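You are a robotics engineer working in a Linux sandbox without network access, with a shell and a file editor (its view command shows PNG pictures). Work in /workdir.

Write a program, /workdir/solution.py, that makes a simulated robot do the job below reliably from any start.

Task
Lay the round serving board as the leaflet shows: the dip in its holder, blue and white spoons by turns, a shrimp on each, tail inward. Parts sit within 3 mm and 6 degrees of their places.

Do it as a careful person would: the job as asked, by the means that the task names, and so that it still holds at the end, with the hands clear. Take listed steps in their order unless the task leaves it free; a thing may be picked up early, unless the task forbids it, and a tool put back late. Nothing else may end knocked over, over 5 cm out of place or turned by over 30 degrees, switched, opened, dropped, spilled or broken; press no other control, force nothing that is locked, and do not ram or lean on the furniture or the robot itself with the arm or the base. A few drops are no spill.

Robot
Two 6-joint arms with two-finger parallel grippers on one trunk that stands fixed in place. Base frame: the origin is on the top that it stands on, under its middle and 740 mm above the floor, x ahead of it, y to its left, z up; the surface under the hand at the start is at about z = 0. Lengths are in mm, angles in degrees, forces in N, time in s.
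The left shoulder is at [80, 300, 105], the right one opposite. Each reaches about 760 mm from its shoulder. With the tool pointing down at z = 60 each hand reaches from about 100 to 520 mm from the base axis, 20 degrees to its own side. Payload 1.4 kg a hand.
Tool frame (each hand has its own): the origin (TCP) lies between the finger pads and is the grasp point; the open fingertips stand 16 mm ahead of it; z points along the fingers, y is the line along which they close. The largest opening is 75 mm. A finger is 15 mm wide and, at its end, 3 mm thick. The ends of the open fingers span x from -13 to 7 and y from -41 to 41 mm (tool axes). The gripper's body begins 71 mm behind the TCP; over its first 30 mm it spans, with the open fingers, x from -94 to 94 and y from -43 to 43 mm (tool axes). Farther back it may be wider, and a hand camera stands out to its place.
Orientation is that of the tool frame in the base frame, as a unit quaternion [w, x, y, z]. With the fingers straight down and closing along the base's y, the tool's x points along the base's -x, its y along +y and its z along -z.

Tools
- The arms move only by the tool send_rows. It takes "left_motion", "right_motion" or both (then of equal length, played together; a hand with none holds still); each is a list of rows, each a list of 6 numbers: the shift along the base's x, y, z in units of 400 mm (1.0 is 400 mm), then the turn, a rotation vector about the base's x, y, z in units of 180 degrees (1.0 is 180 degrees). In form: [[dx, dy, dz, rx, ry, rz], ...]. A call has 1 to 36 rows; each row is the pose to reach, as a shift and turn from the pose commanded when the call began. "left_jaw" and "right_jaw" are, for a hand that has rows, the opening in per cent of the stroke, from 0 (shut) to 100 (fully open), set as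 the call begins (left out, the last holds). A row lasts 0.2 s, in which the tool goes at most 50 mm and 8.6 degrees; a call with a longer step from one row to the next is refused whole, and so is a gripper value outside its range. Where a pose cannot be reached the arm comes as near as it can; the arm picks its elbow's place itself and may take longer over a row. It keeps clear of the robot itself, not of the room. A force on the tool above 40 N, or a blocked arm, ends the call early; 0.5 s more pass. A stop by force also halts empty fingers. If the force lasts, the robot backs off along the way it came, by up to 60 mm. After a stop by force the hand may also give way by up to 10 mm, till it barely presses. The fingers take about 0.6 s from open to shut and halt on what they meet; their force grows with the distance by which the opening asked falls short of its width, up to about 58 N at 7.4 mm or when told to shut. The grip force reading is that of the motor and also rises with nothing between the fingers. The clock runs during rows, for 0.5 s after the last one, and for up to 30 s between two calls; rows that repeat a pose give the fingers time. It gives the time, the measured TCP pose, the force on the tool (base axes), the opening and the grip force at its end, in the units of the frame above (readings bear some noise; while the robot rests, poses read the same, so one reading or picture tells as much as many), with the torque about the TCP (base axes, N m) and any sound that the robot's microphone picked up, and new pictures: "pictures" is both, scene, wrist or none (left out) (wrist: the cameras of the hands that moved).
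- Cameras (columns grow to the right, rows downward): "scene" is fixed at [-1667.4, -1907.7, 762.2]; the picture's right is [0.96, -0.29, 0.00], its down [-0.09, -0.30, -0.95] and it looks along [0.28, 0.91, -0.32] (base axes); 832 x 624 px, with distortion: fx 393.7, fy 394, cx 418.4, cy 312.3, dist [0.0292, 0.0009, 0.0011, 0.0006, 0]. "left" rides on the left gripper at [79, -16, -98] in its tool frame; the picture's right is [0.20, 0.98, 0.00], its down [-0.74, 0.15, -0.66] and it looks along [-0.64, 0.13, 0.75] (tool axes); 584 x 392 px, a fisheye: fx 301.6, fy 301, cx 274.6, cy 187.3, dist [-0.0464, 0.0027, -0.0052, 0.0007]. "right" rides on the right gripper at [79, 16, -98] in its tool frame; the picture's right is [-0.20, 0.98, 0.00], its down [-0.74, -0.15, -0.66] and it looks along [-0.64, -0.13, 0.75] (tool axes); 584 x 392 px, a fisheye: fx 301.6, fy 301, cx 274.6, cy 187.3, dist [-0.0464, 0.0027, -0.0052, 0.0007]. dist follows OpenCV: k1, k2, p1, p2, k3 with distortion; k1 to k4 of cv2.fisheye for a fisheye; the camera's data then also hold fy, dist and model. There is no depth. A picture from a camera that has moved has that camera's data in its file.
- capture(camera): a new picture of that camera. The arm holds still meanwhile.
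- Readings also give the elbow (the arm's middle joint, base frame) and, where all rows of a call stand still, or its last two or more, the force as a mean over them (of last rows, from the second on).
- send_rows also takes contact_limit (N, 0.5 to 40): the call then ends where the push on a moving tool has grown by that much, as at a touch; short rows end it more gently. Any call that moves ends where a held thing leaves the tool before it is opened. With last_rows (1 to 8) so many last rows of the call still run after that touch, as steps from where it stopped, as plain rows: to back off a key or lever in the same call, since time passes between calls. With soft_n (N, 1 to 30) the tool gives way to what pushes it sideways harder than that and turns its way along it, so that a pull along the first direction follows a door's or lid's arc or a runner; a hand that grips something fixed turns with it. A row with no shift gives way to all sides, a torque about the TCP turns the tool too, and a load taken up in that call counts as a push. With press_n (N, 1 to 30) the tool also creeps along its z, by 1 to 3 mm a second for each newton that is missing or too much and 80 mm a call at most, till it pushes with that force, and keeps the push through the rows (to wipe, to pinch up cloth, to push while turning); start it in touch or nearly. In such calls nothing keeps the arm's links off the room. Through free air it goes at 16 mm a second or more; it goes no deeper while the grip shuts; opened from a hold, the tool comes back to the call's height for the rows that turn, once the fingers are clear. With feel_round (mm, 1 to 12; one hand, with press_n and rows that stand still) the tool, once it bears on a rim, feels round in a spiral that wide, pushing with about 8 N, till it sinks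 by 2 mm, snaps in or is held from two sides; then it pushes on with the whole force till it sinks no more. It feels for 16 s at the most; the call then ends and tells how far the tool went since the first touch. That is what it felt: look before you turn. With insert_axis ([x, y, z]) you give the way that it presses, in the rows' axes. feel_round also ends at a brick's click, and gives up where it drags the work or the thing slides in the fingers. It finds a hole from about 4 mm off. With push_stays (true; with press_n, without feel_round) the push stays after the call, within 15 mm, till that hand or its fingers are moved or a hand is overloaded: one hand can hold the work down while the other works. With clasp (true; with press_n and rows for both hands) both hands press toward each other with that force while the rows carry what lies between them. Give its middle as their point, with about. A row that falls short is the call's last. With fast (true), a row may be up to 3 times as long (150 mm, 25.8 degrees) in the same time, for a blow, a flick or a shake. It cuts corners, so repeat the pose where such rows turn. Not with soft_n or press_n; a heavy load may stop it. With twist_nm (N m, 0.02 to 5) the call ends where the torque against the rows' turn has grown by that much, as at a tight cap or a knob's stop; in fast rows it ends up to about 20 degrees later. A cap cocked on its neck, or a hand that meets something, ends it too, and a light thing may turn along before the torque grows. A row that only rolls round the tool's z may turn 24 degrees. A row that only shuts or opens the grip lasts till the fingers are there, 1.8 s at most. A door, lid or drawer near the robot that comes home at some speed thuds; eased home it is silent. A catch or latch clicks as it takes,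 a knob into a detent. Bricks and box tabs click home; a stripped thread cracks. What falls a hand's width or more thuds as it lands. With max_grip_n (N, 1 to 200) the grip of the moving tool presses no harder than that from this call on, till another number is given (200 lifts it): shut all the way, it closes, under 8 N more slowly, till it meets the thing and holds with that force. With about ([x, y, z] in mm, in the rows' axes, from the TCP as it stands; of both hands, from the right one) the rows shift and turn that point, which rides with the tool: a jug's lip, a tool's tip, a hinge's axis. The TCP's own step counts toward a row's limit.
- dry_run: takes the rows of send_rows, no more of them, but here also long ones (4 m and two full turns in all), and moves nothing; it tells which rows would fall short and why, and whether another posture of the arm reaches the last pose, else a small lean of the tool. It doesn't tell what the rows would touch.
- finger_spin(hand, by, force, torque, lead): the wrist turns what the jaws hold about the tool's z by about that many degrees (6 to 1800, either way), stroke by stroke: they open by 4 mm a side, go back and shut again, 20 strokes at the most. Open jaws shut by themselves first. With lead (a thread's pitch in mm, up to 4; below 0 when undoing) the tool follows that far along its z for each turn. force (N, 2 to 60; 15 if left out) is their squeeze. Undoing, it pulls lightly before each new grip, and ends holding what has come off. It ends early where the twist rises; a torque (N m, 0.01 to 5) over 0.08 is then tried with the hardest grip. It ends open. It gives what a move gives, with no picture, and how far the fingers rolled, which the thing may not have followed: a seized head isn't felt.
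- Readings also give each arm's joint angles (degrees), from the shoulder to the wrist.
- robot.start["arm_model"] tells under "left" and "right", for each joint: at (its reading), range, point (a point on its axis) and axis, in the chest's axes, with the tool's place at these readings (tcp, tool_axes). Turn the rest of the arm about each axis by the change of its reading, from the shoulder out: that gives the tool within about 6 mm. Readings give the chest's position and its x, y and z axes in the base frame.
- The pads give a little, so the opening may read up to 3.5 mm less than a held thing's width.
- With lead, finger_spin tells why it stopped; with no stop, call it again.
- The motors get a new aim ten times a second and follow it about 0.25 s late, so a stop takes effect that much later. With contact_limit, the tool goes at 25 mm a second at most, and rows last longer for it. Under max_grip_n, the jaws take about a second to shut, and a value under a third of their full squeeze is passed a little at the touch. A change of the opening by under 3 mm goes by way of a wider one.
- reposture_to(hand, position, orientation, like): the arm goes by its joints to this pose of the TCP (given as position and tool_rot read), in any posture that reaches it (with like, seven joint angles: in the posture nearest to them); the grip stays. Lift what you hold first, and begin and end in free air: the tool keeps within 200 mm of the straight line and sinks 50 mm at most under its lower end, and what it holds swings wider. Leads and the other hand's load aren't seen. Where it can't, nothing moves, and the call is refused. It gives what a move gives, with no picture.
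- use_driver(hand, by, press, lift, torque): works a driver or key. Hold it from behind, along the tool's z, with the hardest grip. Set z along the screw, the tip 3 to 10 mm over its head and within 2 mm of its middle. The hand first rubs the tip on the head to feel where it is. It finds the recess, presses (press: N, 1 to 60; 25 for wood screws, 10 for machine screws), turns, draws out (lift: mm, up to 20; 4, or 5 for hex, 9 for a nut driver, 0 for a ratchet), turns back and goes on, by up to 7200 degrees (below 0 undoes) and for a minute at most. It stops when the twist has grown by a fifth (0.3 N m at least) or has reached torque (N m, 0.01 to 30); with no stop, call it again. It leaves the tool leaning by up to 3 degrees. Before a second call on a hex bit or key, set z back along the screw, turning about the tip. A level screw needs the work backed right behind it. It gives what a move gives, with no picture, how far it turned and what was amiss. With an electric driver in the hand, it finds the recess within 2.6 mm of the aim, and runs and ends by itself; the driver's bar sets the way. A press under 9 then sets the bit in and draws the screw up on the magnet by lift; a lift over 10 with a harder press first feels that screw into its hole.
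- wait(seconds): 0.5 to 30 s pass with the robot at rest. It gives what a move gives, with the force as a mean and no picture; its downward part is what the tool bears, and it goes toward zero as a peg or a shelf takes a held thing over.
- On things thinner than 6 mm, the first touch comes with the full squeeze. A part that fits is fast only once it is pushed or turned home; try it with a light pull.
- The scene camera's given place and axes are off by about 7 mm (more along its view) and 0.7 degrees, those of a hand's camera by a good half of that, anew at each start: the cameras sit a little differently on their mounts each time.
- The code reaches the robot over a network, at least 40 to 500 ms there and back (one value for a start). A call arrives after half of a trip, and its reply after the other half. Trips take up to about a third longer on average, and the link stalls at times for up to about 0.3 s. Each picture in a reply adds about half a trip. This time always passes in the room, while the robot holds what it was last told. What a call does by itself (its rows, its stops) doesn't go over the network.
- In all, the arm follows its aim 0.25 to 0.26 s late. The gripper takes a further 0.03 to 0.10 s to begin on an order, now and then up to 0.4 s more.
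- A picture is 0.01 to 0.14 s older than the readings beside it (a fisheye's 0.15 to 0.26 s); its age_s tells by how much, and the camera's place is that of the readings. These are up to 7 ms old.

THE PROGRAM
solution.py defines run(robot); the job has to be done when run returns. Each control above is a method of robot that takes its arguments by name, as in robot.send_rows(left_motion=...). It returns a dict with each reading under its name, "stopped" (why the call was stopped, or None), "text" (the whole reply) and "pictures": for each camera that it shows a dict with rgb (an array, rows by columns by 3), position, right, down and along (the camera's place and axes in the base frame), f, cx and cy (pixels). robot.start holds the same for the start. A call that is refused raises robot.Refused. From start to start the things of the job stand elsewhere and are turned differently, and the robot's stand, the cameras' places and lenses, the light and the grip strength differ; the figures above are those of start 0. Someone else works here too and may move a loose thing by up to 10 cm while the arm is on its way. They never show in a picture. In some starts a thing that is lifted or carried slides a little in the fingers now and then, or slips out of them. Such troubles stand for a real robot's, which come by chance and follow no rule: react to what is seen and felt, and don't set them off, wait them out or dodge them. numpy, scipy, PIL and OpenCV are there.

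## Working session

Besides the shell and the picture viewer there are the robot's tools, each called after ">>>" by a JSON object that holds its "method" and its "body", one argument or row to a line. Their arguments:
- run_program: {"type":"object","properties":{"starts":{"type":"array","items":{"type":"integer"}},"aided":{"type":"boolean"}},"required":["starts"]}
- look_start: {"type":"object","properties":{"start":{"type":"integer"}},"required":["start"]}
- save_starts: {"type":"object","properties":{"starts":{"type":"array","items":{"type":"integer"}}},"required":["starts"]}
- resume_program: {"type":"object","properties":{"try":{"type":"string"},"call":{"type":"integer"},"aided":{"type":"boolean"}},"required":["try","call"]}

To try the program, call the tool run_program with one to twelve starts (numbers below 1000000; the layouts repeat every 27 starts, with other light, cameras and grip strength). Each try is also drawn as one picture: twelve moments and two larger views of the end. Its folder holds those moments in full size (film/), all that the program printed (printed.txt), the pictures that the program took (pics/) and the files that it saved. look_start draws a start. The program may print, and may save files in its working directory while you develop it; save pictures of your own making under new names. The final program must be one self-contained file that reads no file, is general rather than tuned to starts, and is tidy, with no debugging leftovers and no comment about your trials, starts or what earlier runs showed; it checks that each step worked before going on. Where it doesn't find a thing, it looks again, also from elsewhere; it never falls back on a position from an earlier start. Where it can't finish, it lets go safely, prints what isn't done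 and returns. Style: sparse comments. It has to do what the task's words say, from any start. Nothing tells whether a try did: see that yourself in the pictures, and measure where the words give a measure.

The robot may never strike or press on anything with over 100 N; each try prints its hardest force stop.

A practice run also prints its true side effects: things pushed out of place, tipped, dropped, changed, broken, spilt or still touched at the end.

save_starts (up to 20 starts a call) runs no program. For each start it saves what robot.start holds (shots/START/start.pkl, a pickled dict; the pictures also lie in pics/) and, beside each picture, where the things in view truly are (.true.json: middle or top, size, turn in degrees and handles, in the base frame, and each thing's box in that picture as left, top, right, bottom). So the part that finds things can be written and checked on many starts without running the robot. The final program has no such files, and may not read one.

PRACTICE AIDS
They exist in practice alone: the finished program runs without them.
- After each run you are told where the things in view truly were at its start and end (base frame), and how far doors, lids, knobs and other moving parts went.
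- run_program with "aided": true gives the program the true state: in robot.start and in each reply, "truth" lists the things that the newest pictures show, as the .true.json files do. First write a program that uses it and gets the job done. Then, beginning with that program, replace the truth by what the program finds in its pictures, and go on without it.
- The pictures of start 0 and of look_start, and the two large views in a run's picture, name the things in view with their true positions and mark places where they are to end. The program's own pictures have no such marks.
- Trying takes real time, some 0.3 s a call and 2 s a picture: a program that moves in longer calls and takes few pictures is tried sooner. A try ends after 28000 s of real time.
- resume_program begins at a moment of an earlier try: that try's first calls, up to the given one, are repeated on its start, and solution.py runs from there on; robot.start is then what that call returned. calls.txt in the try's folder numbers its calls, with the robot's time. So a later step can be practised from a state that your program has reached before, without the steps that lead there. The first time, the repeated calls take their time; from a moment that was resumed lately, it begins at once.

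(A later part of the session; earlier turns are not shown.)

```bash
cd /workdir; cat src/50_vision.py
```

```text
# Pictures

# Lower bounds, upper bounds and their softness, for log brightness, log red/green and
# log green/blue, all taken against the colour of the table.
COLOURS = {
    "table": ((-.9, -.08, -.1), (.35, .1, .12), (.2, .06, .06)),
    "black": ((-9, -.5, -.5), (-.25, .5, .5), (.2, .1, .1)),
    "wood": ((.12, .14, .2), (9, .48, .7), (.3, .1, .15)),
    "white": ((.2, -.12, -.15), (9, .2, .17), (.7, .1, .1)),
    "shaded": ((-1, -.15, -.2), (9, .36, .36), (.2, .1, .1)),
    "china": ((.48, -.12, -.15), (9, .16, .15), (.8, .1, .1)),
    "blue": ((-9, -9, -9), (9, .1, -.22), (.2, .1, .3)),
    "copper": ((-9, .42, 0), (9, 9, 9), (.2, .66, .1)),
    "lip": ((-9, -9, -9), (9, .72, 9), (.2, .6, .1)),
    "crust": ((-9, .22, .48), (9, .62, 9), (.2, .1, .4)),
    "flesh": ((-.9, .17, 0), (9, .6, .33), (.5, .1, .1)),
    "tail": ((-1.6, .56, 0), (9, 9, .85), (.2, .3, .1)),
    "red": ((-.2, .56, 0), (9, 9, .85), (.2, .3, .1)),
}


def tones(rgb):
    r, g, b = np.moveaxis(np.log(rgb + .08), -1, 0)
    return np.stack([(r + g) / 2 - .08, r - g, g - b], -1)


def likeness(tone, bounds):
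    inside = np.minimum(tone - bounds[..., 0, :], bounds[..., 1, :] - tone) / bounds[..., 2, :]
    return np.clip(inside.min(-1) + .5, 0, 1)


def sample(image, pixels):
    return cv2.remap(image, pixels.astype(np.float32), None, cv2.INTER_LINEAR)


class View:
    """A picture from an arm's camera. Its slack is what the joints were off when it was taken."""

    def __init__(self, arm, picture):
        self.arm, self.q, self.opening = arm, arm.q + arm.play, arm.opening
        self.rgb = cv2.GaussianBlur(picture["rgb"].astype(np.float32), (0, 0), .6)
        self.stated = np.r_[[picture[key] for key in ("f", "fy", "cx", "cy")], picture["dist"]]
        self.slack = np.zeros(6)
        self.free = np.ones(self.rgb.shape[:2], np.float32)
        self.update()
        self.slope = np.stack([between(self.pose, arm.tool(self.q, cal) @ arm.camera_mount(cal))
                               for cal in arm.cal + .01 * np.eye(17, len(arm.cal))], 1) / .01

    def update(self):
        self.tool = self.arm.tool(self.q + self.slack)
        self.pose = self.tool @ self.arm.camera_mount()
        self.eye = self.pose[:3, 3]
        f, excess, *rest = self.arm.cal[17:]
        true = self.stated + np.r_[f, f + excess, rest, 0, 0, 0]
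        self.focal, self.centre, self.lens = true[:2], true[2:4], np.r_[true[:3:-1], 1]

    def project(self, points):
        v = (points - self.eye) @ self.pose[:3, :3]
        across = np.hypot(v[..., 0], v[..., 1]) + 1e-9
        angle = np.minimum(np.arctan2(across, v[..., 2]), 1.6)
        scale = angle * np.polyval(self.lens, angle**2) / across
        return v[..., :2] * scale[..., None] * self.focal + self.centre

    def hit(self, pixels, height):
        """Where the rays through these pixels meet a level plane."""
        m = (pixels - self.centre) / self.focal
        angle = bent = norm(m, axis=-1, keepdims=True) + 1e-9
        for _ in range(6):
            angle = bent / np.polyval(self.lens, np.minimum(angle, 1.6)**2)
        ray = np.concatenate([m * np.sin(angle) / bent, np.cos(angle)], -1) @ self.pose[:3, :3].T
        return self.eye + ray * (height - self.eye[2]) / np.minimum(ray[..., 2:], -.02)

    def paint(self, image, thing, value):
        for _, points in thing.shape:
            pixels = self.project(apply(thing.pose, points))
            cv2.fillConvexPoly(image, cv2.convexHull(np.round(pixels).astype(np.int32)), value)

    def mask(self, balls=()):
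        """Marks what the lens's edge, the own hand and these balls hide."""
        free = np.zeros(self.rgb.shape[:2], np.uint8)
        cv2.circle(free, np.round(self.centre).astype(int), 300, 1, -1)
        body = [("black", corners([-60, 7], [y, y + 15], [-71, -95])) for y in range(-60, 60, 15)]
        self.paint(free, Thing("hand", self.tool, finger_shape(self.opening) + body), 0)
        for centres, radii in balls:
            ahead = unit(centres - self.eye) @ self.pose[:3, 2] > .3
            sizes = 1.15 * self.focal[0] * radii / norm(centres - self.eye, axis=1)
            for pixel, size in zip(self.project(centres[ahead]), sizes[ahead]):
                cv2.circle(free, np.round(pixel).astype(int), int(size), 0, -1)
        self.free = cv2.erode(free, np.ones((5, 5)), borderValue=0).astype(np.float32)

    def hide(self, thing):
        self.paint(self.free, thing, 0)
        self.free = cv2.erode(self.free, np.ones((3, 3)))

    def shows(self, thing):
        way = thing.middle - self.eye
        if norm(way) > 520 or -way[2] < .4 * norm(way) and norm(way) > 190:
            return False
        return sample(self.free, self.project(apply(thing.pose, thing.points))[None]).mean() > .1

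    def clearness(self, place, size):
        """About 1 for an open, steep view of the place's surroundings from 300 mm."""
        around = place * (1, 1, 0) + ring(size, size, 20) * np.linspace(0, 1, 4)[:, None, None]
        distance = max(norm(place - self.eye), 200)
        return sample(self.free, self.project(around)).mean()**3 * self.eye[2] * 300**2 / distance**3

    def sights(self, things, reach):
        """Sights of the things in view, of which the higher hide the lower."""
        sights, open_to = [], np.ones_like(self.free)
        for thing in sorted(filter(self.shows, things), key=lambda thing: -thing.middle[2]):
            sights.append(Sight(self, thing, reach, self.free * cv2.erode(open_to, np.ones((3, 3)))))
            self.paint(open_to, thing, 0)
        return sights

    def colour_map(self, colour):
        tone = tones(self.rgb / self.arm.grey)
        return likeness(tone, np.float32(COLOURS[colour])) * self.free


def outline(view, thing, count=110):
    """Points on the outline and inner rims: pixels, outward normals, colour bounds, which are inner."""
    points = apply(thing.pose, thing.points)
    ahead = unit(points.mean(0) - view.eye)
    right = unit(np.cross(view.pose[:3, 1], ahead))
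    plane = np.stack([right, np.cross(ahead, right)])
    flat = view.focal[0] * (points - view.eye) @ plane.T / ((points - view.eye) @ ahead)[:, None]
    hulls, begin = [], 0
    for _, piece in thing.shape:
        part = flat[begin:begin + len(piece)].astype(np.float32)
        hulls.append(begin + cv2.convexHull(part, returnPoints=False)[:, 0])
        begin += len(piece)
    sizes = [len(hull) for hull in hulls]
    a, b = np.concatenate(hulls), np.concatenate([np.roll(hull, -1) for hull in hulls])
    side = flat[b] - flat[a]
    out = unit(side[:, ::-1] * (1, -1))
    run = np.r_[0, np.cumsum(norm(side, axis=1) + 1e-9)]
    count = min(count * min(len(hulls), 1.5), run[-1] / 2)
    at = np.interp(np.arange(.5, count - .1) * run[-1] / count, run, np.arange(len(run)))
    k, part = at.astype(int), at[:, None] % 1
    beyond = (flat[a[k]] + part * side[k] + .7 * out[k]) @ out.T - (out * flat[a]).sum(1)
    bare = np.maximum.reduceat(beyond, np.cumsum([0] + sizes[:-1]), axis=1).min(1) > 0
    k, part = k[bare], part[bare]
    points = points[a[k]] * (1 - part) + points[b[k]] * part
    along = side[k] @ plane
    bounds = np.repeat([COLOURS[colour] for colour, _ in thing.shape], sizes, 0)[k]
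    outer = len(points)
    if thing.kind in RIMS:
        colour, rims = RIMS[thing.kind]
        points = np.vstack([points, apply(thing.pose, rims[:, :3])])
        along = np.vstack([along, rims[:, 3:] @ thing.pose[:3, :3].T])
        bounds = np.vstack([bounds, np.broadcast_to(COLOURS[colour], (len(rims), 3, 3))])
    pixels = view.project(points)
    normals = unit((view.project(points + .1 * unit(along)) - pixels)[:, ::-1] * (1, -1))
    keep = points[:, 2] > thing.hidden_below
    return points[keep], pixels[keep], normals[keep], bounds[keep], np.flatnonzero(keep) >= outer


class Sight:
    """The edges that a view shows within reach (pixels) of a thing's outline."""

    def __init__(self, view, thing, reach, free):
        self.view, self.thing = view, thing
        points, pixels, normals, bounds, inner = outline(view, thing)
        self.share = self.quality = self.count = 0
        if not len(points):
            return
        steps = np.arange(-reach - 4, reach + 4.1, .5)
        strips = pixels[:, None] + normals[:, None] * steps[:, None]
        rgb = sample(view.rgb, strips) / view.arm.grey
        free = sample(free, strips) > .99
        tone = tones(rgb)
        like = gaussian_filter1d(likeness(tone, bounds[:, None]), 1.2, axis=1)
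        fall = like[:, 3:-13] - like[:, 13:-3]
        if thing.shape[0][0] == "white" and norm(thing.middle - view.eye) < SHADE:
            # Under the hand, white may be darker than what lies behind it.
            within, beyond = (gaussian_filter1d(tone, 1.2, axis=1)[:, k:k - 16] for k in (4, 12))
            step = np.minimum(1.6 * norm(within - beyond, axis=2), .5)
            fall = np.maximum(fall, likeness(within, np.array(COLOURS["shaded"])) * step)
        fall *= free[:, 4:-12] & free[:, 12:-4]
        change = norm(gaussian_filter1d(rgb, 1.2, axis=1, order=1), axis=2)
        peak = (change[:, 8:-8] >= change[:, 7:-9]) & (change[:, 8:-8] > change[:, 9:-7])
        score = np.where(peak & (fall > .22), fall * np.sqrt(change[:, 8:-8]), 0)
        j = score.argmax(1) + 8
        before, top, after = (change[np.arange(len(j)), j + d] for d in (-1, 0, 1))
        offset = steps[j] + .25 * (before - after) / np.minimum(before - 2 * top + after, -1e-9)
        middle = len(steps) // 2
        seen = free[:, middle - 4:middle + 5].all(1)
        found = seen & (score.max(1) > 0)
        pixels_per_mm = view.focal[0] / norm(points - view.eye, axis=1)
        noise = np.hypot(.3, ROUGHNESS.get(thing.kind, .25) * pixels_per_mm)
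        telling = ~inner | (thing.kind == "board")
        self.share, self.count = seen[telling].sum() / max(telling.sum(), 1), found.sum()
        self.quality = (found & (abs(offset) < 1 + 1.5 * noise))[telling].sum() / max(seen[telling].sum(), 12)
        wall = ((view.project(points - (0, 0, 2.5)) - pixels) * normals).sum(1) * inner * (thing.kind != "holder")
        noise = norm([noise, np.maximum(wall, 0), .1 / (top + .01)], axis=0)
        self.points = apply(inv(thing.pose), points[found])
        self.normals, self.noise = normals[found], np.hypot(noise[found], (reach - 2) / 3)
        self.edges = (pixels + normals * offset[:, None])[found]

    def equations(self, origin):
        """Weighted misses, and their slopes for a nudge about the origin and for the calibration."""
        view, points = self.view, apply(self.thing.pose, self.points)
        probes = view.project(points + .01 * np.eye(4, 3, -1)[:, None])
        miss = ((probes - self.edges) * self.normals).sum(-1)
        push, miss = (miss[1:] - miss[0]).T / .01, miss[0]
        by_thing, by_eye = (np.c_[push, np.radians(np.cross(points - o, push))] for o in (origin, view.eye))
        ray = (probes[0] - view.centre) / view.focal
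        wider = (ray * self.normals).sum(1)
        by_lens = np.c_[wider, ray[:, 1] * self.normals[:, 1], self.normals, wider * (ray**2).sum(1) * view.focal[0]]
        independent = min(1, (100 if self.thing.kind == "board" else 25) / self.count)
        weight = np.sqrt(independent / (self.noise**2 + .5 * miss**2))
        rows = weight[:, None] * np.c_[miss, by_thing, -by_eye @ view.slope, by_lens]
        if self.thing.kind in PARTS:
            # Light and blur swell or shrink an outline as a whole; that says little of distance.
            swell = SWELL * weight
            rows -= np.outer(unit(swell), unit(swell) @ rows) * (1 - 1 / np.hypot(1, norm(swell)))
        return rows[:, 0], rows[:, 1:7], rows[:, 7:]


SWELL, SHADE = .6, 190
ROUGHNESS = {"board": .05, "shrimp": .6}
SLACK = np.array([.12, .08, .08, .12, .12, .12])
RIGID = np.full(6, 1e-3)


def spread(thing, across, height, tilt, yaw):
    """How far a thing's pose may be off: along, across and up, and turned about these."""
    roll = tilt * (4 if thing.kind == "shrimp" else 1)
    return np.array([across, across, height, roll, tilt, .01 if thing.kind in ROUND else yaw])


def lying(thing):
    return spread(thing, 30, 2 if thing.kind == "shrimp" else .05, .05, 30)


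def adjust(views, spreads, reaches=(6, 3, 2), arms=(), slack=SLACK):
    """Fits things ({thing: spread of its pose}), views and the arms' calibration to the edges."""
    sigma = {**spreads, **{view: slack for view in views}, **{arm: CAL_SPREAD for arm in arms}}
    ends = np.cumsum([len(s) for s in sigma.values()])
    index = {key: np.arange(end - len(sigma[key]), end) for key, end in zip(sigma, ends)}
    prior = np.concatenate(list(sigma.values()))**-2.0
    x = np.concatenate([np.zeros(6 * len(spreads))] + [view.slack for view in views]
                       + [arm.cal - CAL_MEAN for arm in arms])
    guess = {thing: thing.pose for thing in spreads}
    axes = {thing: np.kron(np.eye(2), turn(2, yaw_of(thing.pose))[:3, :3]) for thing in spreads}
    carrier = {rider: thing for thing in spreads for rider in thing.riders} | {thing: thing for thing in spreads}
    for reach in reaches:
        sights = [sight for view in views for sight in view.sights(carrier, reach)]
        for _ in range(2):
            normal, pull = np.diag(prior), prior * x
            for sight in sights:
                if sight.count < 10 or reach < 3 and sight.quality < .3:
                    continue
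                view, thing = sight.view, carrier[sight.thing]
                miss, by_thing, by_cal = sight.equations(thing.pose[:3, 3])
                at = np.r_[index[thing], index[view], index.get(view.arm, [])].astype(int)
                slope = np.c_[by_thing @ axes[thing], by_cal[:, :6], by_cal][:, :len(at)]
                normal[np.ix_(at, at)] += slope.T @ slope
                pull[at] += slope.T @ miss
            x = x - np.linalg.solve(normal, pull)
            for thing in spreads:
                thing.move(nudge(guess[thing], axes[thing] @ x[index[thing]]))
            for arm in arms:
                arm.cal = CAL_MEAN + x[index[arm]]
            for view in views:
                view.slack = x[index[view]]
                view.update()
    return sights


def track(views, thing, home, spread, reaches=(8, 4, 2)):
    """Fits a resting thing to views from one descent, and puts it where the newest sees it."""
    view = views[-1]
    thing.move(home)
    sights = adjust(views[:-1][:2] + [view], {thing: spread}, reaches)
    thing.move(view.arm.tool(view.q) @ inv(view.tool) @ thing.pose)
    return [sight for sight in sights if sight.view is view]


def align(view, thing, evidence, reach, step=2):
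    """Slides the thing, level, to where its outline best parts its colours from others."""
    _, pixels, normals, bounds, inner = outline(view, thing, 40)
    if thing.kind in PARTS:
        pixels, normals, bounds = pixels[~inner], normals[~inner], bounds[~inner]
    grid = np.arange(-reach, reach + 1, step)
    moves = corners(grid, grid, [0])[:, None, :2]
    score = np.zeros(len(moves))
    for colour, image in evidence.items():
        own = (bounds == COLOURS[colour]).all((1, 2))
        if own.any():
            within, beyond = (sample(image, moves + pixels[own] + d * normals[own]) for d in (-3, 3))
            score += (within * (sample(view.free, moves + pixels[own] + 3 * normals[own]) - beyond)).sum(1)
    middle = thing.middle
    spot = view.hit(view.project(middle) + moves[score.argmax(), 0], middle[2])
    thing.pose = shift(*(spot - middle)) @ thing.pose
    return score.max() / max(len(pixels), 1)


def evidence_for(view, kind):
    return {colour: cv2.GaussianBlur(view.colour_map(colour), (0, 0), 1.2)
            for colour in {colour for colour, _ in SHAPES[kind]}}


CELL = 4.0


def cells(x0, x1, y0, y1):
    return np.stack(np.meshgrid(np.arange(x0, x1, CELL), np.arange(y0, y1, CELL), [0.0], indexing="ij"), -1)[:, :, 0]


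TABLE = cells(-160, 720, -1020, 1020)


def top_view(views, area, colour, height):
    """How much the views show this colour over the cells: on average, and at the most."""
    total, weights, most = np.zeros((3,) + area.shape[:2])
    for view in views:
        way = area + (0, 0, height) - view.eye
        near = (norm(way, axis=2) < 560) & (-way[..., 2] > .33 * norm(way, axis=2))
        pixels = np.full(area.shape[:2] + (2,), -9.0)
        pixels[near] = view.project(view.eye + way[near])
        near &= sample(view.free, pixels) > .99
        like = likeness(tones(sample(view.rgb, pixels)[near] / view.arm.grey), np.array(COLOURS[colour]))
        weight = -way[near, 2] * (300 / norm(way[near], axis=1))**3 / 300
        total[near] += weight * like
        weights[near] += weight
        most[near] = np.maximum(most[near], like)
    return total / (weights + .02), most


# The colour by which a thing is first noticed, the height where it shows and half its width.
PATCHES = {
    "board": ("wood", 23, 120), "holder": ("copper", 22, 28), "dip": ("red", 36, 18),
    "blue spoon": ("blue", 16, 24), "white spoon": ("china", 16, 24), "shrimp": ("crust", 16, 16),
}


def patches(views, area, kind):
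    """Places where the thing's colour stands out, the clearest first."""
    colour, height, size = PATCHES[kind]
    mean, _ = top_view(views, area, colour, height)
    inner, outer = (cv2.GaussianBlur(mean, (0, 0), f * size / CELL) for f in (.5, 1.3))
    contrast = inner - outer
    peaks = (contrast >= cv2.dilate(contrast, np.ones((9, 9)))) & (contrast > .08)
    return area[peaks][np.argsort(-contrast[peaks])]


def agreement(sights, *things):
    """How well the outlines of these things were found, over all views that show them."""
    sights = [sight for sight in sights if sight.thing in things]
    weights = [s.share**2 * (250 / norm(s.view.eye - s.thing.middle))**2 for s in sights]
    return np.dot(weights, [s.quality for s in sights]) / (sum(weights) + .05)


def try_out(views, thing, spread, reaches=(6, 3, 2)):
    """Fits one thing, leaving the views as they are. Returns its agreement."""
    return agreement(adjust([copy.copy(view) for view in views], {thing: spread}, reaches), thing, *thing.riders)


def recognise(views, kind, place):
    """The best fit of a part of this kind near the place, and its agreement."""
    views = sorted(views, key=lambda view: -view.clearness(place, 2 * PATCHES[kind][2]))[:6]
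    evidence = evidence_for(views[0], kind)
    trials = [Thing(kind, shift(*place) @ shift(z=REST_HEIGHT.get(kind, 0)) @ turn(2, heading))
              for heading in ([0] if kind in ROUND else range(0, 360, 15))]
    reach = 2 * int(2600 / max(norm(place - views[0].eye), 150))
    scores = np.array([align(views[0], trial, evidence, reach) for trial in trials])
    scores[(scores < np.roll(scores, 1)) | (scores < np.roll(scores, -1))] = 0
    trials = [trials[k] for k in np.argsort(-scores)[:3] if scores[k] > max(.1, .6 * scores.max())]
    best, most = None, 0
    # On the table a part is taken to lie flat, unless it fits much better leaning.
    for rise, trial in itertools.product((-6, 6) if place[2] else (None, 0, 12), trials):
        if rise is not None and most > .75:
            break
        thing = copy.copy(trial)
        ray = views[0].eye - thing.middle
        thing.pose = shift(*ray / ray[2] * (rise or 0)) @ thing.pose
        align(views[0], thing, evidence, 6, 1)
        try_out(views[:1], thing, lying(thing), (8, 4))
        if rise is None:
            score = try_out(views, thing, lying(thing))
        else:
            score = try_out(views, thing, spread(thing, 30, 10, 12, 30), (12, 8, 5, 3, 2)) - .1
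        if score > most:
            best, most = thing, score
    return best, most


def board_in(view, guesses):
    """The board's pose as this view alone shows it, or None."""
    evidence = evidence_for(view, "board")
    board = max((Thing("board", pose) for pose in guesses), key=lambda b: align(view, b, evidence, 48, 3))
    sights = adjust([view], {board: np.array([30, 30, 30, 4, 4, 10])}, (8, 5, 3, 2), slack=RIGID)
    return board.pose if sights and sights[0].quality > .7 and sights[0].share > .35 else None


def find_leaflets(bare, views):
    """Leaflets, from their long, straight front edges on the table."""
    white = cv2.GaussianBlur(top_view(views, TABLE, "white", 0)[0], (0, 0), .8)
    before, behind = np.roll(white, 1, 0), np.roll(white, -1, 0)
    edge = np.sqrt(np.clip((behind - np.maximum(before, .25)) / .25, 0, 1.3)) * (np.roll(bare, 3, 0) > .5)
    window, headings, scores = cells(-80, 81, -260, 261), np.arange(-12, 13), []
    for heading in headings:
        x, y, _ = np.moveaxis(window @ turn(2, heading)[:3, :3], -1, 0)
        line = np.maximum(1 - abs(x) / CELL, 0) * CELL / 420
        scores.append(cv2.filter2D(edge - bare * (edge < .4), -1, line * (abs(y) < 210))
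                      - cv2.filter2D(edge, -1, line * (abs(y) > 210)))
    best, leaflets = np.max(scores, 0) * (abs(TABLE[..., 0] - 480) < 200), []
    while best.max() > .25:
        at = np.unravel_index(best.argmax(), best.shape)
        leaflets.append(Thing("leaflet", shift(*TABLE[at]) @ turn(2, headings[np.argmax(scores, 0)[at]])))
        leaflets[-1].score = best.max()
        best[norm((TABLE - TABLE[at]) * (1.5, 1, 1), axis=2) < 420] = 0
    return leaflets
```

```bash
cd /workdir; cat src/70_scene.py; cat dev/build.sh; cat dev/fk.sh; cat dev/nt.sh; ls dev
```

```text
# Getting to know the table

SWEEP = np.array([
    (0, -25, 22, 83, 0, 0), (-35, -25, 30, 80, 0, 15), (-70, -22, 22, 83, 10, 0),
    (-100, -25, 30, 83, 0, 0), (-60, 8, -12, 83, -10, -20), (-22, 10, -15, 80, 12, 15),
    (22, 10, -15, 80, -12, -15), (60, 8, -12, 83, 10, 20), (100, -25, 30, 83, 0, 0),
    (70, -22, 22, 83, -10, 0), (35, -25, 30, 80, 0, -15)])
FOUND = .62


class Scene:
    def __init__(self, robot):
        self.arms = [Arm(robot, side) for side in ("left", "right")]
        self.board, self.parts, self.leaflets = None, [], []
        self.bare, self.clutter = np.ones(TABLE.shape[:2]), np.zeros((1, 3))

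    def of(self, kind):
        return [part for part in self.parts if part.kind == kind]

    def things(self):
        return [thing for thing in [self.board, *self.parts, *self.leaflets] if thing is not None]

    def space(self, *without):
        things = [thing for thing in self.things() if thing not in without]
        return Space(things, self.clutter, {arm: parked(arm) for arm in self.arms})

    def travel(self, arm, goal, without=(), load=None, opening=None):
        space = self.space(*without)
        for other in self.arms:
            if other is not arm and abs(other.aim - parked(other)).max() > 3:
                drive({other: paced(space.route(other, parked(other)))})
        drive({arm: paced(space.route(arm, goal, load), 1 if load is None else .8)}, opening)

    def look(self, arm):
        reply = drive({arm: [arm.aim]}, pictures="wrist")
        view = View(arm, reply["pictures"][arm.side])
        view.mask(self.blocking(arm))
        return view

    def blocking(self, arm):
        other = self.arms[arm is self.arms[0]]
        return [(POLE[:, :3], POLE[:, 3]), *other.balls(other.q, other.opening)]

    def nearest(self, place):
        return min(self.arms, key=lambda arm: norm(arm.foot[:3, 3] - place))

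    def look_at(self, arm, place, distance, count):
        views = []
        for posture in vantages(self.space(), arm, place, distance, count):
            with contextlib.suppress(Trouble):
                self.travel(arm, posture, opening=STROKE)
                views.append(self.look(arm))
        return views

    def sweep(self):
        """Looks round with both arms; learns each camera's grey and its place on the hand."""
        views, blocking = [], []
        for posture in SWEEP:
            paths = {arm: [*paced(np.linspace(arm.aim, posture, 40)), posture, posture] for arm in self.arms}
            with contextlib.suppress(Trouble):
                reply = drive(paths, STROKE, pictures="wrist")
                views += [View(arm, reply["pictures"][arm.side]) for arm in self.arms]
                blocking += [self.blocking(arm) for arm in self.arms]
        drive({arm: paced(np.linspace(arm.aim, parked(arm), 40)) for arm in self.arms})
        for arm in self.arms:
            learn_camera([view for view in views if view.arm is arm])
        for view, balls in zip(views, blocking):
            view.update()
            view.mask(balls)
        return views

    def spot_board(self, views):
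        for place in patches(views, TABLE, "board")[:6]:
            for view in sorted(views, key=lambda view: -view.clearness(place, BOARD_RADIUS))[:3]:
                pose = board_in(view, shift(*place) @ turn(2, np.arange(0, 60, 6)))
                if pose is not None:
                    return shift(*pose[:2, 3]) @ turn(2, yaw_of(pose))
        return None

    def follow_board(self, views):
        """Finds the board, with what is on it, where it has been moved to."""
        board = self.board

        def fit(pose, view):
            board.move(pose)
            return agreement(view.sights([board, *board.riders], 2), board, *board.riders)

        for _ in self.roam(views, board.middle, .5):
            for place in patches(views, TABLE, "board")[:2]:
                disc = Thing("disc", shift(*place), board.shape)
                disc.hidden_below = board.hidden_below
                try_out(views, disc, lying(disc), (30, 16, 8, 4))
                view = max(views, key=lambda view: view.clearness(disc.middle, BOARD_RADIUS))
                board.move(max(disc.pose @ turn(2, np.arange(0, 360, 2)), key=lambda pose: fit(pose, view)))
                if try_out(views, board, lying(board)) > FOUND:
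                    return
        raise Astray("the board is not to be seen")

    def chart(self, views):
        """Maps the bare table, the leaflets, and all that is neither bare nor known."""
        self.bare = top_view(views, TABLE, "table", 0)[1]
        self.leaflets = [leaflet for leaflet in find_leaflets(self.bare, views) if not any(
            (abs(apply(inv(leaflet.pose), [part.middle])[0, :2] - (95, 0)) < (95, 190)).all() for part in self.parts)]
        strange = TABLE[::3, ::3][cv2.erode(cv2.blur(self.bare, (5, 5)), np.ones((7, 7)))[::3, ::3] < .2]
        strange = strange[(strange[:, 0] > 170) | (abs(strange[:, 1]) > 450) & (strange[:, 0] > 60)]
        for thing in self.things():
            # The tray lies round the shrimps and is low.
            margin = {"shrimp": 190, "leaflet": 70}.get(thing.kind, 50)
            strange = strange[cKDTree(apply(thing.pose, skin(thing.kind))[:, :2]).query(strange[:, :2])[0] > margin]
        self.clutter = np.vstack([strange + (0, 0, height) for height in (15, 40, 65, 90, 110)])

    def survey(self):
        views = self.sweep()
        self.chart(views)
        for _ in self.roam(views, np.array([300.0, 0, 0]), 2):
            pose = self.spot_board(views)
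            if pose is not None:
                break
        else:
            raise Trouble("the board is not to be seen")
        self.board = Thing("board", pose)
        for arm in self.arms:
            views += self.look_at(arm, self.board.middle, 260, 8)
        calibrate(views, self.board, self.arms)
        for _ in range(2):
            for kind in PARTS:
                self.find(views, kind)
            adjust(views, {t: lying(t) for t in [self.board, *self.parts]}, arms=self.arms)
        self.chart(views)
        for kind in PARTS:
            if len(self.of(kind)) < PARTS[kind]:
                self.search(kind, np.mean([t.middle for t in self.of(kind) or [self.board]], 0), views)
        adjust(views, {t: lying(t) for t in [self.board, *self.parts]}, (3, 2), self.arms)
        self.chart(views)
        note('survey', self, views)

    def find(self, views, kind):
        """Adds the parts of this kind that the views show. Returns places worth a closer look."""
        doubtful = []
        if len(self.of(kind)) == PARTS[kind] or not views:
            return doubtful
        on_board = norm(TABLE - self.board.pose[:3, 3], axis=2, keepdims=True) < BOARD_RADIUS
        for place in patches(views, TABLE + on_board * (0, 0, BOARD_TOP), kind)[:25]:
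            if any(norm(part.pose[:2, 3] - place[:2]) < 18 for part in self.of(kind)):
                continue
            thing, score = recognise(views, kind, place)
            if score < .35 or any(apart(part.pose, thing.pose) < 22 for part in self.of(kind)):
                continue
            if score < FOUND:
                doubtful.append((-score, *thing.middle))
                continue
            self.parts.append(thing)
            if len(self.of(kind)) == PARTS[kind]:
                break
        return [np.array(entry[1:]) for entry in sorted(doubtful)]

    def roam(self, views, around, enough, hints=()):
        """Adds views of the hinted places, then of all that are not yet seen well, nearest first."""
        grid = corners(np.arange(20, 600, 140), np.arange(-840, 841, 140), [15])
        grid = sorted(grid, key=lambda place: norm(place - around))
        visited = []
        while True:
            yield
            unseen = (p for p in grid if max((view.clearness(p, 70) for view in views), default=0) < enough)
            place = next((p for p in itertools.chain(hints, unseen) if all(norm(p - v) > 30 for v in visited)), None)
            if place is None or len(visited) > 30:
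                return
            visited.append(place)
            arm = self.nearest(place)
            if norm(arm.foot[:2, 3] - place[:2]) < 680:
                views += self.look_at(arm, place, 220, 2)

    def search(self, kind, around, views):
        hints = [] if views else [around]
        for _ in self.roam(views, around, .3, hints):
            hints[:] = self.find(views, kind)[:2] or hints
            if len(self.of(kind)) == PARTS[kind]:
                return


def learn_camera(views):
    arm = views[0].arm
    pixels = np.vstack([view.rgb[10:150:6, 120:430:6].reshape(-1, 3) for view in views])
    grey = np.percentile(pixels, 30, axis=0)
    for bounds in [((-.9, -.2, -.25), (.4, .16, .2), (.1, .1, .1))] * 2 + [COLOURS["table"]]:
        grey = np.median(pixels[likeness(tones(pixels / grey), np.array(bounds)) > .5], 0)
    arm.grey = grey.astype(np.float32)
    mean = copy.copy(views[0])
    mean.rgb = np.mean([view.rgb for view in views], 0)
    mean.free = mean.free * (np.arange(len(mean.free)) < 270)[:, None]
    fingers = Thing("hand", mean.tool, finger_shape(STROKE))
    adjust([mean], {fingers: np.array([8, 8, 8, .3, .3, .3])}, (24, 12, 6, 3, 2, 2), slack=RIGID)
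    arm.mount = inv(fingers.pose) @ mean.pose


def calibrate(views, board, arms):
    """Calibrates the arms on the board: roughly by its pose in each view, then by its edges."""
    poses = [(view, board_in(view, [board.pose])) for view in views if view.shows(board)]
    poses = [(view, inv(view.pose) @ pose) for view, pose in poses if pose is not None]

    def unpack(x):
        return dict(zip(arms, CAL_MEAN + x[3:].reshape(2, -1) * CAL_SPREAD)), nudge(board.pose, [*x[:2], 0, 0, 0, x[2]])

    def misses(x):
        cal, pose = unpack(x)
        return np.concatenate([x[3:]] + [
            between(pose, v.arm.tool(v.q, cal[v.arm]) @ v.arm.camera_mount(cal[v.arm]) @ seen) / (2, 2, 2, 1, 1, 1)
            for v, seen in poses])

    cal, board.pose = unpack(least_squares(misses, np.zeros(3 + 2 * len(CAL_MEAN)), loss="soft_l1", max_nfev=15).x)
    for arm in arms:
        arm.cal = cal[arm]
    for view in views:
        view.update()
    adjust(views, {board: lying(board)}, (8, 4, 2), arms)


cd /workdir && cat src/[1-8]0*.py dev/notes.py dev/rec.py > solution.py && python -m py_compile solution.py && rm -rf __pycache__
cd /workdir/dev; export OMP_NUM_THREADS=1 OPENBLAS_NUM_THREADS=1
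(python fake.py $(seq 0 2 26) > /tmp/f0.txt 2>&1 &  python fake.py $(seq 1 2 26) > /tmp/f1.txt 2>&1; wait); cat /tmp/f0.txt /tmp/f1.txt | sort -n | uniq | cut -c1-200
awk -v a=$2 -v b=$3 '{n=substr($1,2)+0; if(n>=a&&n<=b)print}' /workdir/runs/$1/notes.txt | sed 's/  */ /g; s/\[ /[/g; s/ \]/]/g; s/ [0-9]*s\]/]/; s/-0\. /0 /g; s/ 0\. / 0 /g' | cut -c1-${4:-200}
b1.py
b2.pkl
b2.py
b3.pkl
b3.py
b4.py
b5.py
b6.py
b7.py
b8.py
base.py
build.sh
c1.py
c2.py
c3.py
close.pkl
col.pkl
d1.py
d2.py
d3.py
e1.py
e2.py
e3.py
e4.py
e5.py
e6.py
e7.py
e8.py
e9.py
ed.py
ev.py
ex1.py
ex10.py
ex11.py
ex2.py
ex3.py
ex4.py
ex5.py
ex6.py
ex7.py
ex8.py
ex9.py
f1.py
f2.py
fake.py
fk.sh
g1.py
g2.py
g3.py
g_012_start39.pkl
g_012_start40.pkl
g_012_start46.pkl
g_012_start53.pkl
g_014_start3.pkl
g_014_start6.pkl
g_015_start0.pkl
g_015_start10.pkl
g_015_start31.pkl
g_015_start38.pkl
h1.py
h2.py
h3.py
h4.py
j1.py
j10.py
j2.py
j3.py
j4.py
j5.py
j6.py
j7.py
j8.py
j9.py
k1.py
k2.py
kin.py
l1.py
l2.py
l3.py
layouts.py
leaf.py
leaf2.py
lg.py
m1.py
mont.py
n1.py
n2.py
notes.py
nt.sh
p1.py
pv.py
r1.py
rec.py
s1.py
s2.py
s3.py
s39.pkl
s4.py
s40.pkl
s46.pkl
s5.py
s53.pkl
s6.py
s7.py
s8.py
st.py
sv.py
sy.pkl
t1.py
tr.py
util.py
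v1.py
v2.py
v3.py
v4.py
v5.py
```

```bash
cd /workdir; cat dev/notes.py dev/rec.py dev/fake.py dev/lg.py dev/pv.py dev/ev.py dev/ed.py dev/base.py; ls runs | tail -15
```

```text
np.set_printoptions(precision=1, suppress=True, linewidth=200)
_KIND={'board':'board','blue tasting':'blue spoon','white tasting':'white spoon','shrimp':'shrimp','holder':'holder','dip cup':'dip'}
_NF=None
def say(*a):
    global _NF
    _NF=_NF or open('notes.txt','w')
    print('[%d %.0fs]'%(_R.n,_R.last.get('time_s',0)),*[round(float(x),2) if isinstance(x,(float,np.floating)) else x for x in a],file=_NF,flush=True)
def versus(t,T=None):
    T=[x for x in (T or _R.last.get('truth') or []) if any(k in x['name'] and v==t.kind for k,v in _KIND.items())]
    if not T: return ''
    x=min(T,key=lambda x:norm(np.array(x['centre'])-t.middle))
    return 'est-true %s yaw %.1f tilt %.1f/%s z %s'%((t.middle-x['centre'])@turn(2,yaw_of(t.pose))[:3,:3],0 if t.kind in ROUND else wrap(yaw_of(t.pose)-x['yaw'],60 if t.kind=='board' else 360),tilt_of(t.pose),x['tilt'],x['foot_top_z'])
def relative(t,b):
    T=_R.last.get('truth') or [];B=[x for x in _R.seen if 'board' in x['name']][-1]
    T=[x for x in T if any(k in x['name'] and v==t.kind for k,v in _KIND.items())]
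    if not T: return ''
    dy=wrap(yaw_of(b.pose)-B['yaw'],60);m=apply(level(b.pose,0)@inv(b.pose),[t.pose[:3,3]+t.pose[:3,:3]@_OFF[t.kind]])[0]-b.pose[:3,3]*(1,1,0)+np.array(B['centre'])*(1,1,0)
    x=min(T,key=lambda x:norm(x['centre']-m))
    return '| err %s yaw %.1f true tilt %s z %s'%(m-x['centre'],0 if t.kind in ROUND else wrap(yaw_of(t.pose)-x['yaw']-dy),x['tilt'],x['foot_top_z'])
_OFF={'holder':(0,0,14),'dip':(0,0,20.5),'blue spoon':(25.5,0,17),'white spoon':(25.5,0,17),'shrimp':(-13.5,0,.5)}
def note(what,*a):
    if what=='survey':
        s,views=a;say('survey',len(views),'views',[(l.pose[:2,3],round(float(l.score),2)) for l in s.leaflets])
        for arm in s.arms: say(arm.side,arm.cal)
        for t in [s.board]+s.parts: say('  ',t.kind,t.pose[:3,3],yaw_of(t.pose),versus(t,_R.seen))
        _pk.dump([(x.cal,x.mount,x.grey) for x in s.arms],open('cal.pkl','wb'))
    elif what=='step':
        with open('steps.pkl','ab') as f: _pk.dump((_R.n,)+a,f)
    else: say(what,*[versus(x) if isinstance(x,Thing) else relative(*x) if isinstance(x,tuple) else x for x in a])


import pickle as _pk, time as _tm
class _Rec:
    def __init__(s, robot):
        s._r = robot; s.start = robot.start; s.Refused = robot.Refused; s.t0 = _tm.time(); s.n = s.np = 0
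        s.seen = []; s.last = robot.start; s.f = open('log.pkl', 'wb'); s.put('start', {}, robot.start)
    def put(s, name, kw, r):
        r = dict(r); s.seen += r.get('truth') or []
        if r.get('pictures'):
            s.np += len(r['pictures'])
            r['pictures'] = {c: {**p, 'rgb': cv2.imencode('.png', p['rgb'], [cv2.IMWRITE_PNG_COMPRESSION, 1])[1]} for c, p in r['pictures'].items()}
        _pk.dump((name, kw, r), s.f); s.f.flush()
    def __getattr__(s, name):
        def call(**kw):
            r = getattr(s._r, name)(**kw); s.n += 1; s.last = r; s.put(name, kw, r); return r
        return call
_run = run
def run(robot):
    global _R
    _R = _Rec(robot)
    try: _run(_R)
    finally: print('real %.0f s, cpu %.0f s, %d pics' % (_tm.time() - _R.t0, _tm.process_time(), _R.np))
from lg import *
G=source('[1-8]0*');globals().update(G)
import os,json,v2,traceback
v2.Thing=Thing
class Fake:
    class Refused(Exception): pass
    def __init__(s,start):
        s.start=start;s.q={};s.m={};s.w={'left':75,'right':75};s.t=0;s.n=0
    def send_rows(s,pictures='none',**k):
        r={'text':'','stopped':None,'pictures':s.start['pictures']};s.n+=1
        for side,sg in(('left',1),('right',-1)):
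            if side+'_motion' not in k: continue
            P=last=links(s.q[side])[3]
            for x in k[side+'_motion']:
                T=nudge(P,np.array(x)*np.repeat([400,180],3));d=between(last,T);last=T
                assert norm(d[:3])<50 and norm(d[3:])<8.6,d
                m=s.m.get(side,s.q[side]);A=joints_for(T)-m;f=FRICTION+np.eye(6)[1]*.6*np.sin(np.radians(max(m[1],-20)));s.m[side]=m+A-np.clip(A,-f,f)*.9
            s.t+=.5+.2*len(k[side+'_motion'])
            q=s.q[side]=joints_for(T);assert joint_room(q)>-3,q;q=s.m[side]
            if side+'_jaw' in k: s.w[side]=k[side+'_jaw']*.75 or WIDTH[s.job.kind]+8*s.job.askew
            r[side+'_joint angles']=[-sg*q[0],q[1],0,q[2]+90,q[3],sg*q[4]+90,-sg*q[5]];r[side+'_position']=T[:3,3]+[60,300*sg,105];r[side+'_gripper_width']=s.w[side]
        return r
def layout(s):
    T=json.load(open(glob.glob(f'/workdir/shots/{s}/pics/*left*.true.json')[0]))['things']
    if s<12: T=T+[t for n,k,r in load('011_start%d'%(27+s),False) for t in r['truth']]
    o=v2.truth_things(T);B=[t for t in o if t.kind=='board'][0];o.remove(B)
    lf=[t for t in T if 'leaf' in t['name'] and abs(t['centre'][1]-B.pose[1,3])<150]
    L=Thing('leaflet',shift(*lf[0]['centre'][:2])@turn(2,lf[0]['yaw']+90)@shift(-90) if lf else shift(510,B.pose[1,3]-30*(s==26)))
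    bare=np.ones(TABLE.shape[:2]);bare[TABLE[...,0]<40]=0
    d=cKDTree(np.vstack([apply(t.pose,skin(t.kind)) for t in o+[B,L]])[:,:2]).query(TABLE[...,:2],distance_upper_bound=10)[0];bare[d<8]=0
    for t in T:
        if 'tray' in t['name']:
            p=apply(inv(shift(*t['centre'])@turn(2,t['yaw'])),TABLE.reshape(-1,3)).reshape(TABLE.shape);bare[(abs(p[...,:2])<np.array(t['size'][:2])/2).all(-1)]=0
    return o,B,L,bare
class V:
    def __init__(s,arm): s.tool=arm.tool()
    def sights(s,*a): return []
    free=None
    def hide(s,*a): pass
    def clearness(s,*a): return 1
    def update(s): pass
G['adjust']=lambda *a,**k:[];G['track']=lambda v,t,h,*a:t.move(h) or [];G['agreement']=lambda *a:1
class J(Job):
    def survey(s): s.parts,s.board,L,s.bare=layout(s.no);s.leaflets=[L]
    def search(s,*a): pass
    def follow_board(s,*a): pass
    def vacant(s,k): return Job.vacant(s,k) if any(p.seat is None for p in s.of(k)) else []
    def look(s,arm): drive({arm:[arm.aim]});return V(arm)
    def fetch(s,part,arm,grip,opening):
        s.kind=part.kind;s.askew=part.kind not in ROUND and abs(wrap(yaw_of(grip),180))>10;Job.fetch(s,part,arm,grip,opening)
if __name__=='__main__':
  for no in [int(x) for x in sys.argv[1:]]:
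    r=Fake(pickle.load(open(f'/workdir/shots/{no}/start.pkl','rb')));j=r.job=J(r);j.no=no;out=[]
    for a in j.arms: a.q=a.aim=r.q[a.side]=parked(a)
    def note(w,*a):
        if os.environ.get('V') and w in('  miss',' deliver'): print(w,*a)
        if w=='make room': out.append('ROOM %.0f %s %s %s'%(a[0],a[1].round(),a[2].round(),a[3].round(1)))
        if w=='TROUBLE': out.append('!!'+a[0][-18:])
        if w==' deliver': out.append(j.load.kind[0]+j.arm.side[0].upper()+(str(a[0]) if a[0] is not None else str(a[1][:2].round())))
    G['note']=note;t=time.time()
    try: j.work();j.finish()
    except Trouble: pass
    except Exception: traceback.print_exc(limit=-2)
    print(no,*out,'robot %.0f s, cpu %.0f'%(r.t,time.time()-t),flush=True)
import pickle,cv2,numpy as np,glob,sys,time
sys.path.insert(0,'/workdir/dev')
from util import mont
np.set_printoptions(precision=2,suppress=True,linewidth=200)
def load(run,decode=True):
    L=[];f=open(f'/workdir/runs/{run}/log.pkl','rb')
    while True:
        try: n,k,r=pickle.load(f)
        except Exception: break
        if decode:
            for p in (r.get('pictures') or {}).values(): p['rgb']=cv2.imdecode(p['rgb'],1)
        L.append((n,k,r))
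    return L
def source(pat='*'):
    g={}
    for f in sorted(glob.glob(f'/workdir/src/{pat}.py')): exec(compile(open(f).read(),f,'exec'),g)
    return g
from lg import *
ims=[];C={}
for a in sys.argv[3:]:
    run,idx=a.split(':');L=C[run]=C.get(run) or load(run,False)
    for i in idx.split(','):
        for p in L[int(i)][2]['pictures'].values():
            im=cv2.imdecode(p['rgb'],1);cv2.putText(im,a.split(':')[0]+':'+i,(5,385),0,.6,(255,255,0),1);ims.append(im)
mont(ims,int(sys.argv[1]),float(sys.argv[2]))
"""end state against the places: ev.py RUN... (aided logs) or ev.py - (compact text on stdin)"""
import sys,re,numpy as np
def wrap(a,p=360): return (a+p/2)%p-p/2
def grade(name,T):
    B=[t for t in T if t[0]=='B'][0];c=np.array(B[1:3]);out=[];worst=[0,0];seats={}
    for k,x,y,z,yaw,*tilt in T:
        p=np.array([x,y])-c
        if k=='B' or np.hypot(*p)>140: continue
        if k in 'hd': d=np.hypot(*p);a=0;dz=z-{'h':31,'d':49}[k];s=0
        else:
            s=round((np.degrees(np.arctan2(p[1],p[0]))-B[4])/60)%6;h=np.radians(B[4]+60*s);r=84.5 if k=='s' else 123.5
            d=np.hypot(*(p-r*np.array([np.cos(h),np.sin(h)])));a=wrap(yaw-B[4]-60*s);dz=z-(41 if k=='s' else 34)
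        a=np.hypot(a,tilt[0] if tilt else 0);d=np.hypot(d,dz);seats.setdefault(k,[]).append(s)
        worst=[max(worst[0],d),max(worst[1],a)];out.append('%s%d:%.1f/%.0f'%(k,s,d,a))
    alt=len({(s+(k=='w'))%2 for k in 'bw' for s in seats.get(k,[])})==1
    print(name,'n=%d'%len(out),'alt' if alt else 'NOT-ALT','worst %.1f mm %.0f deg'%tuple(worst),'|',*sorted(out))
if sys.argv[1]=='-':
    for l in sys.stdin:
        if ':' in l:
            n,r=l.split(':');grade(n,[(e.split()[0],*map(float,e.split()[1:])) for e in r.split(';')])
else:
    from lg import load
    K={'board':'B','blue tasting':'b','white tasting':'w','shrimp':'s','holder':'h','dip cup':'d'}
    for run in sys.argv[1:]:
        run=run.rstrip('/').split('/')[-1];L=[r for n,k,r in load(run,False) if r.get('pictures')][-4:];T=[]
        for r in L[::-1]:
            for t in r.get('truth') or []:
                k=next((v for w,v in K.items() if w in t['name']),None)
                if k and not any(e[0]==k and np.hypot(e[1]-t['centre'][0],e[2]-t['centre'][1])<10 for e in T): T.append((k,*t['centre'],t['yaw'],t['tilt']))
        grade(run,T)
import glob
def path(p): return glob.glob(f'/workdir/src/{p}*.py')[0] if isinstance(p,int) else p
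def sub(p,a,b):
    p=path(p);s=open(p).read();assert s.count(a)==1,(p,a,s.count(a));open(p,'w').write(s.replace(a,b))
def span(p,a,b,new):
    p=path(p);s=open(p).read();assert s.count(a)==1,(p,a,s.count(a));i=s.index(a);j=s.index(b,i) if b else len(s);open(p,'w').write(s[:i]+new+s[j:])
import numpy as np, cv2, pickle, time
from scipy.spatial.transform import Rotation as Rot
np.set_printoptions(precision=2,suppress=True,linewidth=200)
rad,deg=np.radians,np.degrees
def rx(a): c,s=np.cos(a),np.sin(a);return np.array([[1,0,0],[0,c,-s],[0,s,c]])
def ry(a): c,s=np.cos(a),np.sin(a);return np.array([[c,0,s],[0,1,0],[-s,0,c]])
def rz(a): c,s=np.cos(a),np.sin(a);return np.array([[c,-s,0],[s,c,0],[0,0,1]])
BASE={'left':np.array([60,300,105.]),'right':np.array([60,-300,105.])}
FL=np.array([[0,0,1],[0,1,0],[-1,0,0.]])
DOWN=np.diag([-1,1,-1.])
LO=rad([-148,-88,-88,-88,-88,-118]);HI=rad([148,118,85,88,88,118])
def fk(side,a):
    R=rz(a[0]);p=BASE[side]+R@[20,0,0]
    R=R@ry(a[1]);p=p+R@[0,0,264]
    R=R@ry(a[2]);p=p+R@[245,0,60]
    R=R@ry(a[3]);p=p+R@[74,0,0]
    R=R@rz(a[4])@rx(a[5]);p=p+R@[166.3,0,-44]
    return p,R@FL
def ik(side,p,R):
    w=p-R@[44,0,166.3]-BASE[side]
    a0=np.arctan2(w[1],w[0]);M=rz(-a0)@R@FL.T
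    a4=np.arcsin(M[1,0]);pit=np.arctan2(-M[2,0],M[0,0]);a5=np.arctan2(-M[1,2],M[1,1])
    r=np.hypot(w[0],w[1])-20-74*np.cos(pit);z=w[2]+74*np.sin(pit)
    L=np.hypot(245,60);d=np.hypot(r,z)
    if d>264+L: return None
    a1=np.arctan2(r,z)-np.arccos((264**2+d*d-L*L)/(2*264*d))
    a2=np.arccos((d*d-264**2-L*L)/(2*264*L))-np.arctan2(245,60)
    return np.array([a0,a1,a2,pit-a1-a2,a4,a5])
def joints(side,r):
    q=np.array(r[side+'_joint angles'],float);s=-1 if side=='left' else 1
    return rad([s*q[0],q[1],q[3]-90,q[4],s*(90-q[5]),s*q[6]])
def pose(side,r):
    return np.array(r[side+'_position'],float),Rot.from_quat(r[side+'_tool_rot'],scalar_first=True).as_matrix()
class Arm:
    def __init__(s,robot,side):
        s.robot,s.side=robot,side;s.r=robot.start
        s.p,s.R=pose(side,s.r)
    def rows(s,poses,**kw):
        rows=[list((p-s.p)/400)+list(Rot.from_matrix(R@s.R.T).as_rotvec()/np.pi) for p,R in poses]
        if 'jaw' in kw: kw[s.side+'_jaw']=kw.pop('jaw')
        s.r=s.robot.send_rows(**{s.side+'_motion':[[float(x) for x in r] for r in rows]},**kw)
        s.p,s.R=poses[-1]
        if s.r['stopped']: print('STOP',s.r['text'])
        return s.r
    def goj(s,a,hold=0,**kw):
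        a0=ik(s.side,s.p,s.R)
        for n in range(1,200):
            P=[fk(s.side,a0+(a-a0)*i/n) for i in range(n+1)]
            if all(np.linalg.norm(P[i+1][0]-P[i][0])<40 and Rot.from_matrix(P[i+1][1]@P[i][1].T).magnitude()<rad(8) for i in range(n)):break
        P=P[1:]+[P[-1]]*hold
        while len(P)>36: s.rows(P[:30]);P=P[30:]
        return s.rows(P,**kw)
    def go(s,p,R,**kw):
        a=ik(s.side,np.array(p,float),R);assert a is not None and (a>LO).all() and (a<HI).all(),deg(a)
        return s.goj(a,**kw)
    def line(s,p,R=None,step=20,hold=0,**kw):
        R=s.R if R is None else R;p=np.array(p,float)
        v=Rot.from_matrix(R@s.R.T).as_rotvec()
        n=int(max(1,np.ceil(np.linalg.norm(p-s.p)/step),np.ceil(deg(np.linalg.norm(v))/8)))
        P=[(s.p+(p-s.p)*i/n,Rot.from_rotvec(v*i/n).as_matrix()@s.R) for i in range(1,n+1)]
        return s.rows(P+[P[-1]]*hold,**kw)
class Cam:
    def __init__(s,pic,p=None,R=None):
        s.f=np.array([pic['f'],pic['fy']]);s.c=np.array([pic['cx'],pic['cy']]);s.k=np.array(pic['dist'])
        s.p=np.array(pic['position'],float) if p is None else p
        s.R=np.stack([pic['right'],pic['down'],pic['along']],1) if R is None else R
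    def dist(s,t): t2=t*t;k=s.k;return t*(1+t2*(k[0]+t2*(k[1]+t2*(k[2]+t2*k[3]))))
    def proj(s,X):
        v=(np.asarray(X,float)-s.p)@s.R;r=np.hypot(v[...,0],v[...,1])+1e-12
        return v[...,:2]*(s.dist(np.minimum(np.arctan2(r,v[...,2]),1.6))/r)[...,None]*s.f+s.c
    def ray(s,uv):
        m=(np.asarray(uv,float)-s.c)/s.f;d=np.hypot(m[...,0],m[...,1])+1e-12;t=d.copy()
        for _ in range(12): t=t+d-s.dist(t)
        return np.concatenate([m*(np.sin(t)/d)[...,None],np.cos(t)[...,None]],-1)@s.R.T
    def hit(s,uv,z):
        v=s.ray(uv);return s.p+v*((z-s.p[2])/v[...,2])[...,None]
021_start23
021_start24
021_start25
021_start26
021_start4
022_start13
022_start14
022_start19
022_start21
022_start45
022_start52
022_start61
022_start65
023_start21
024_start21
```

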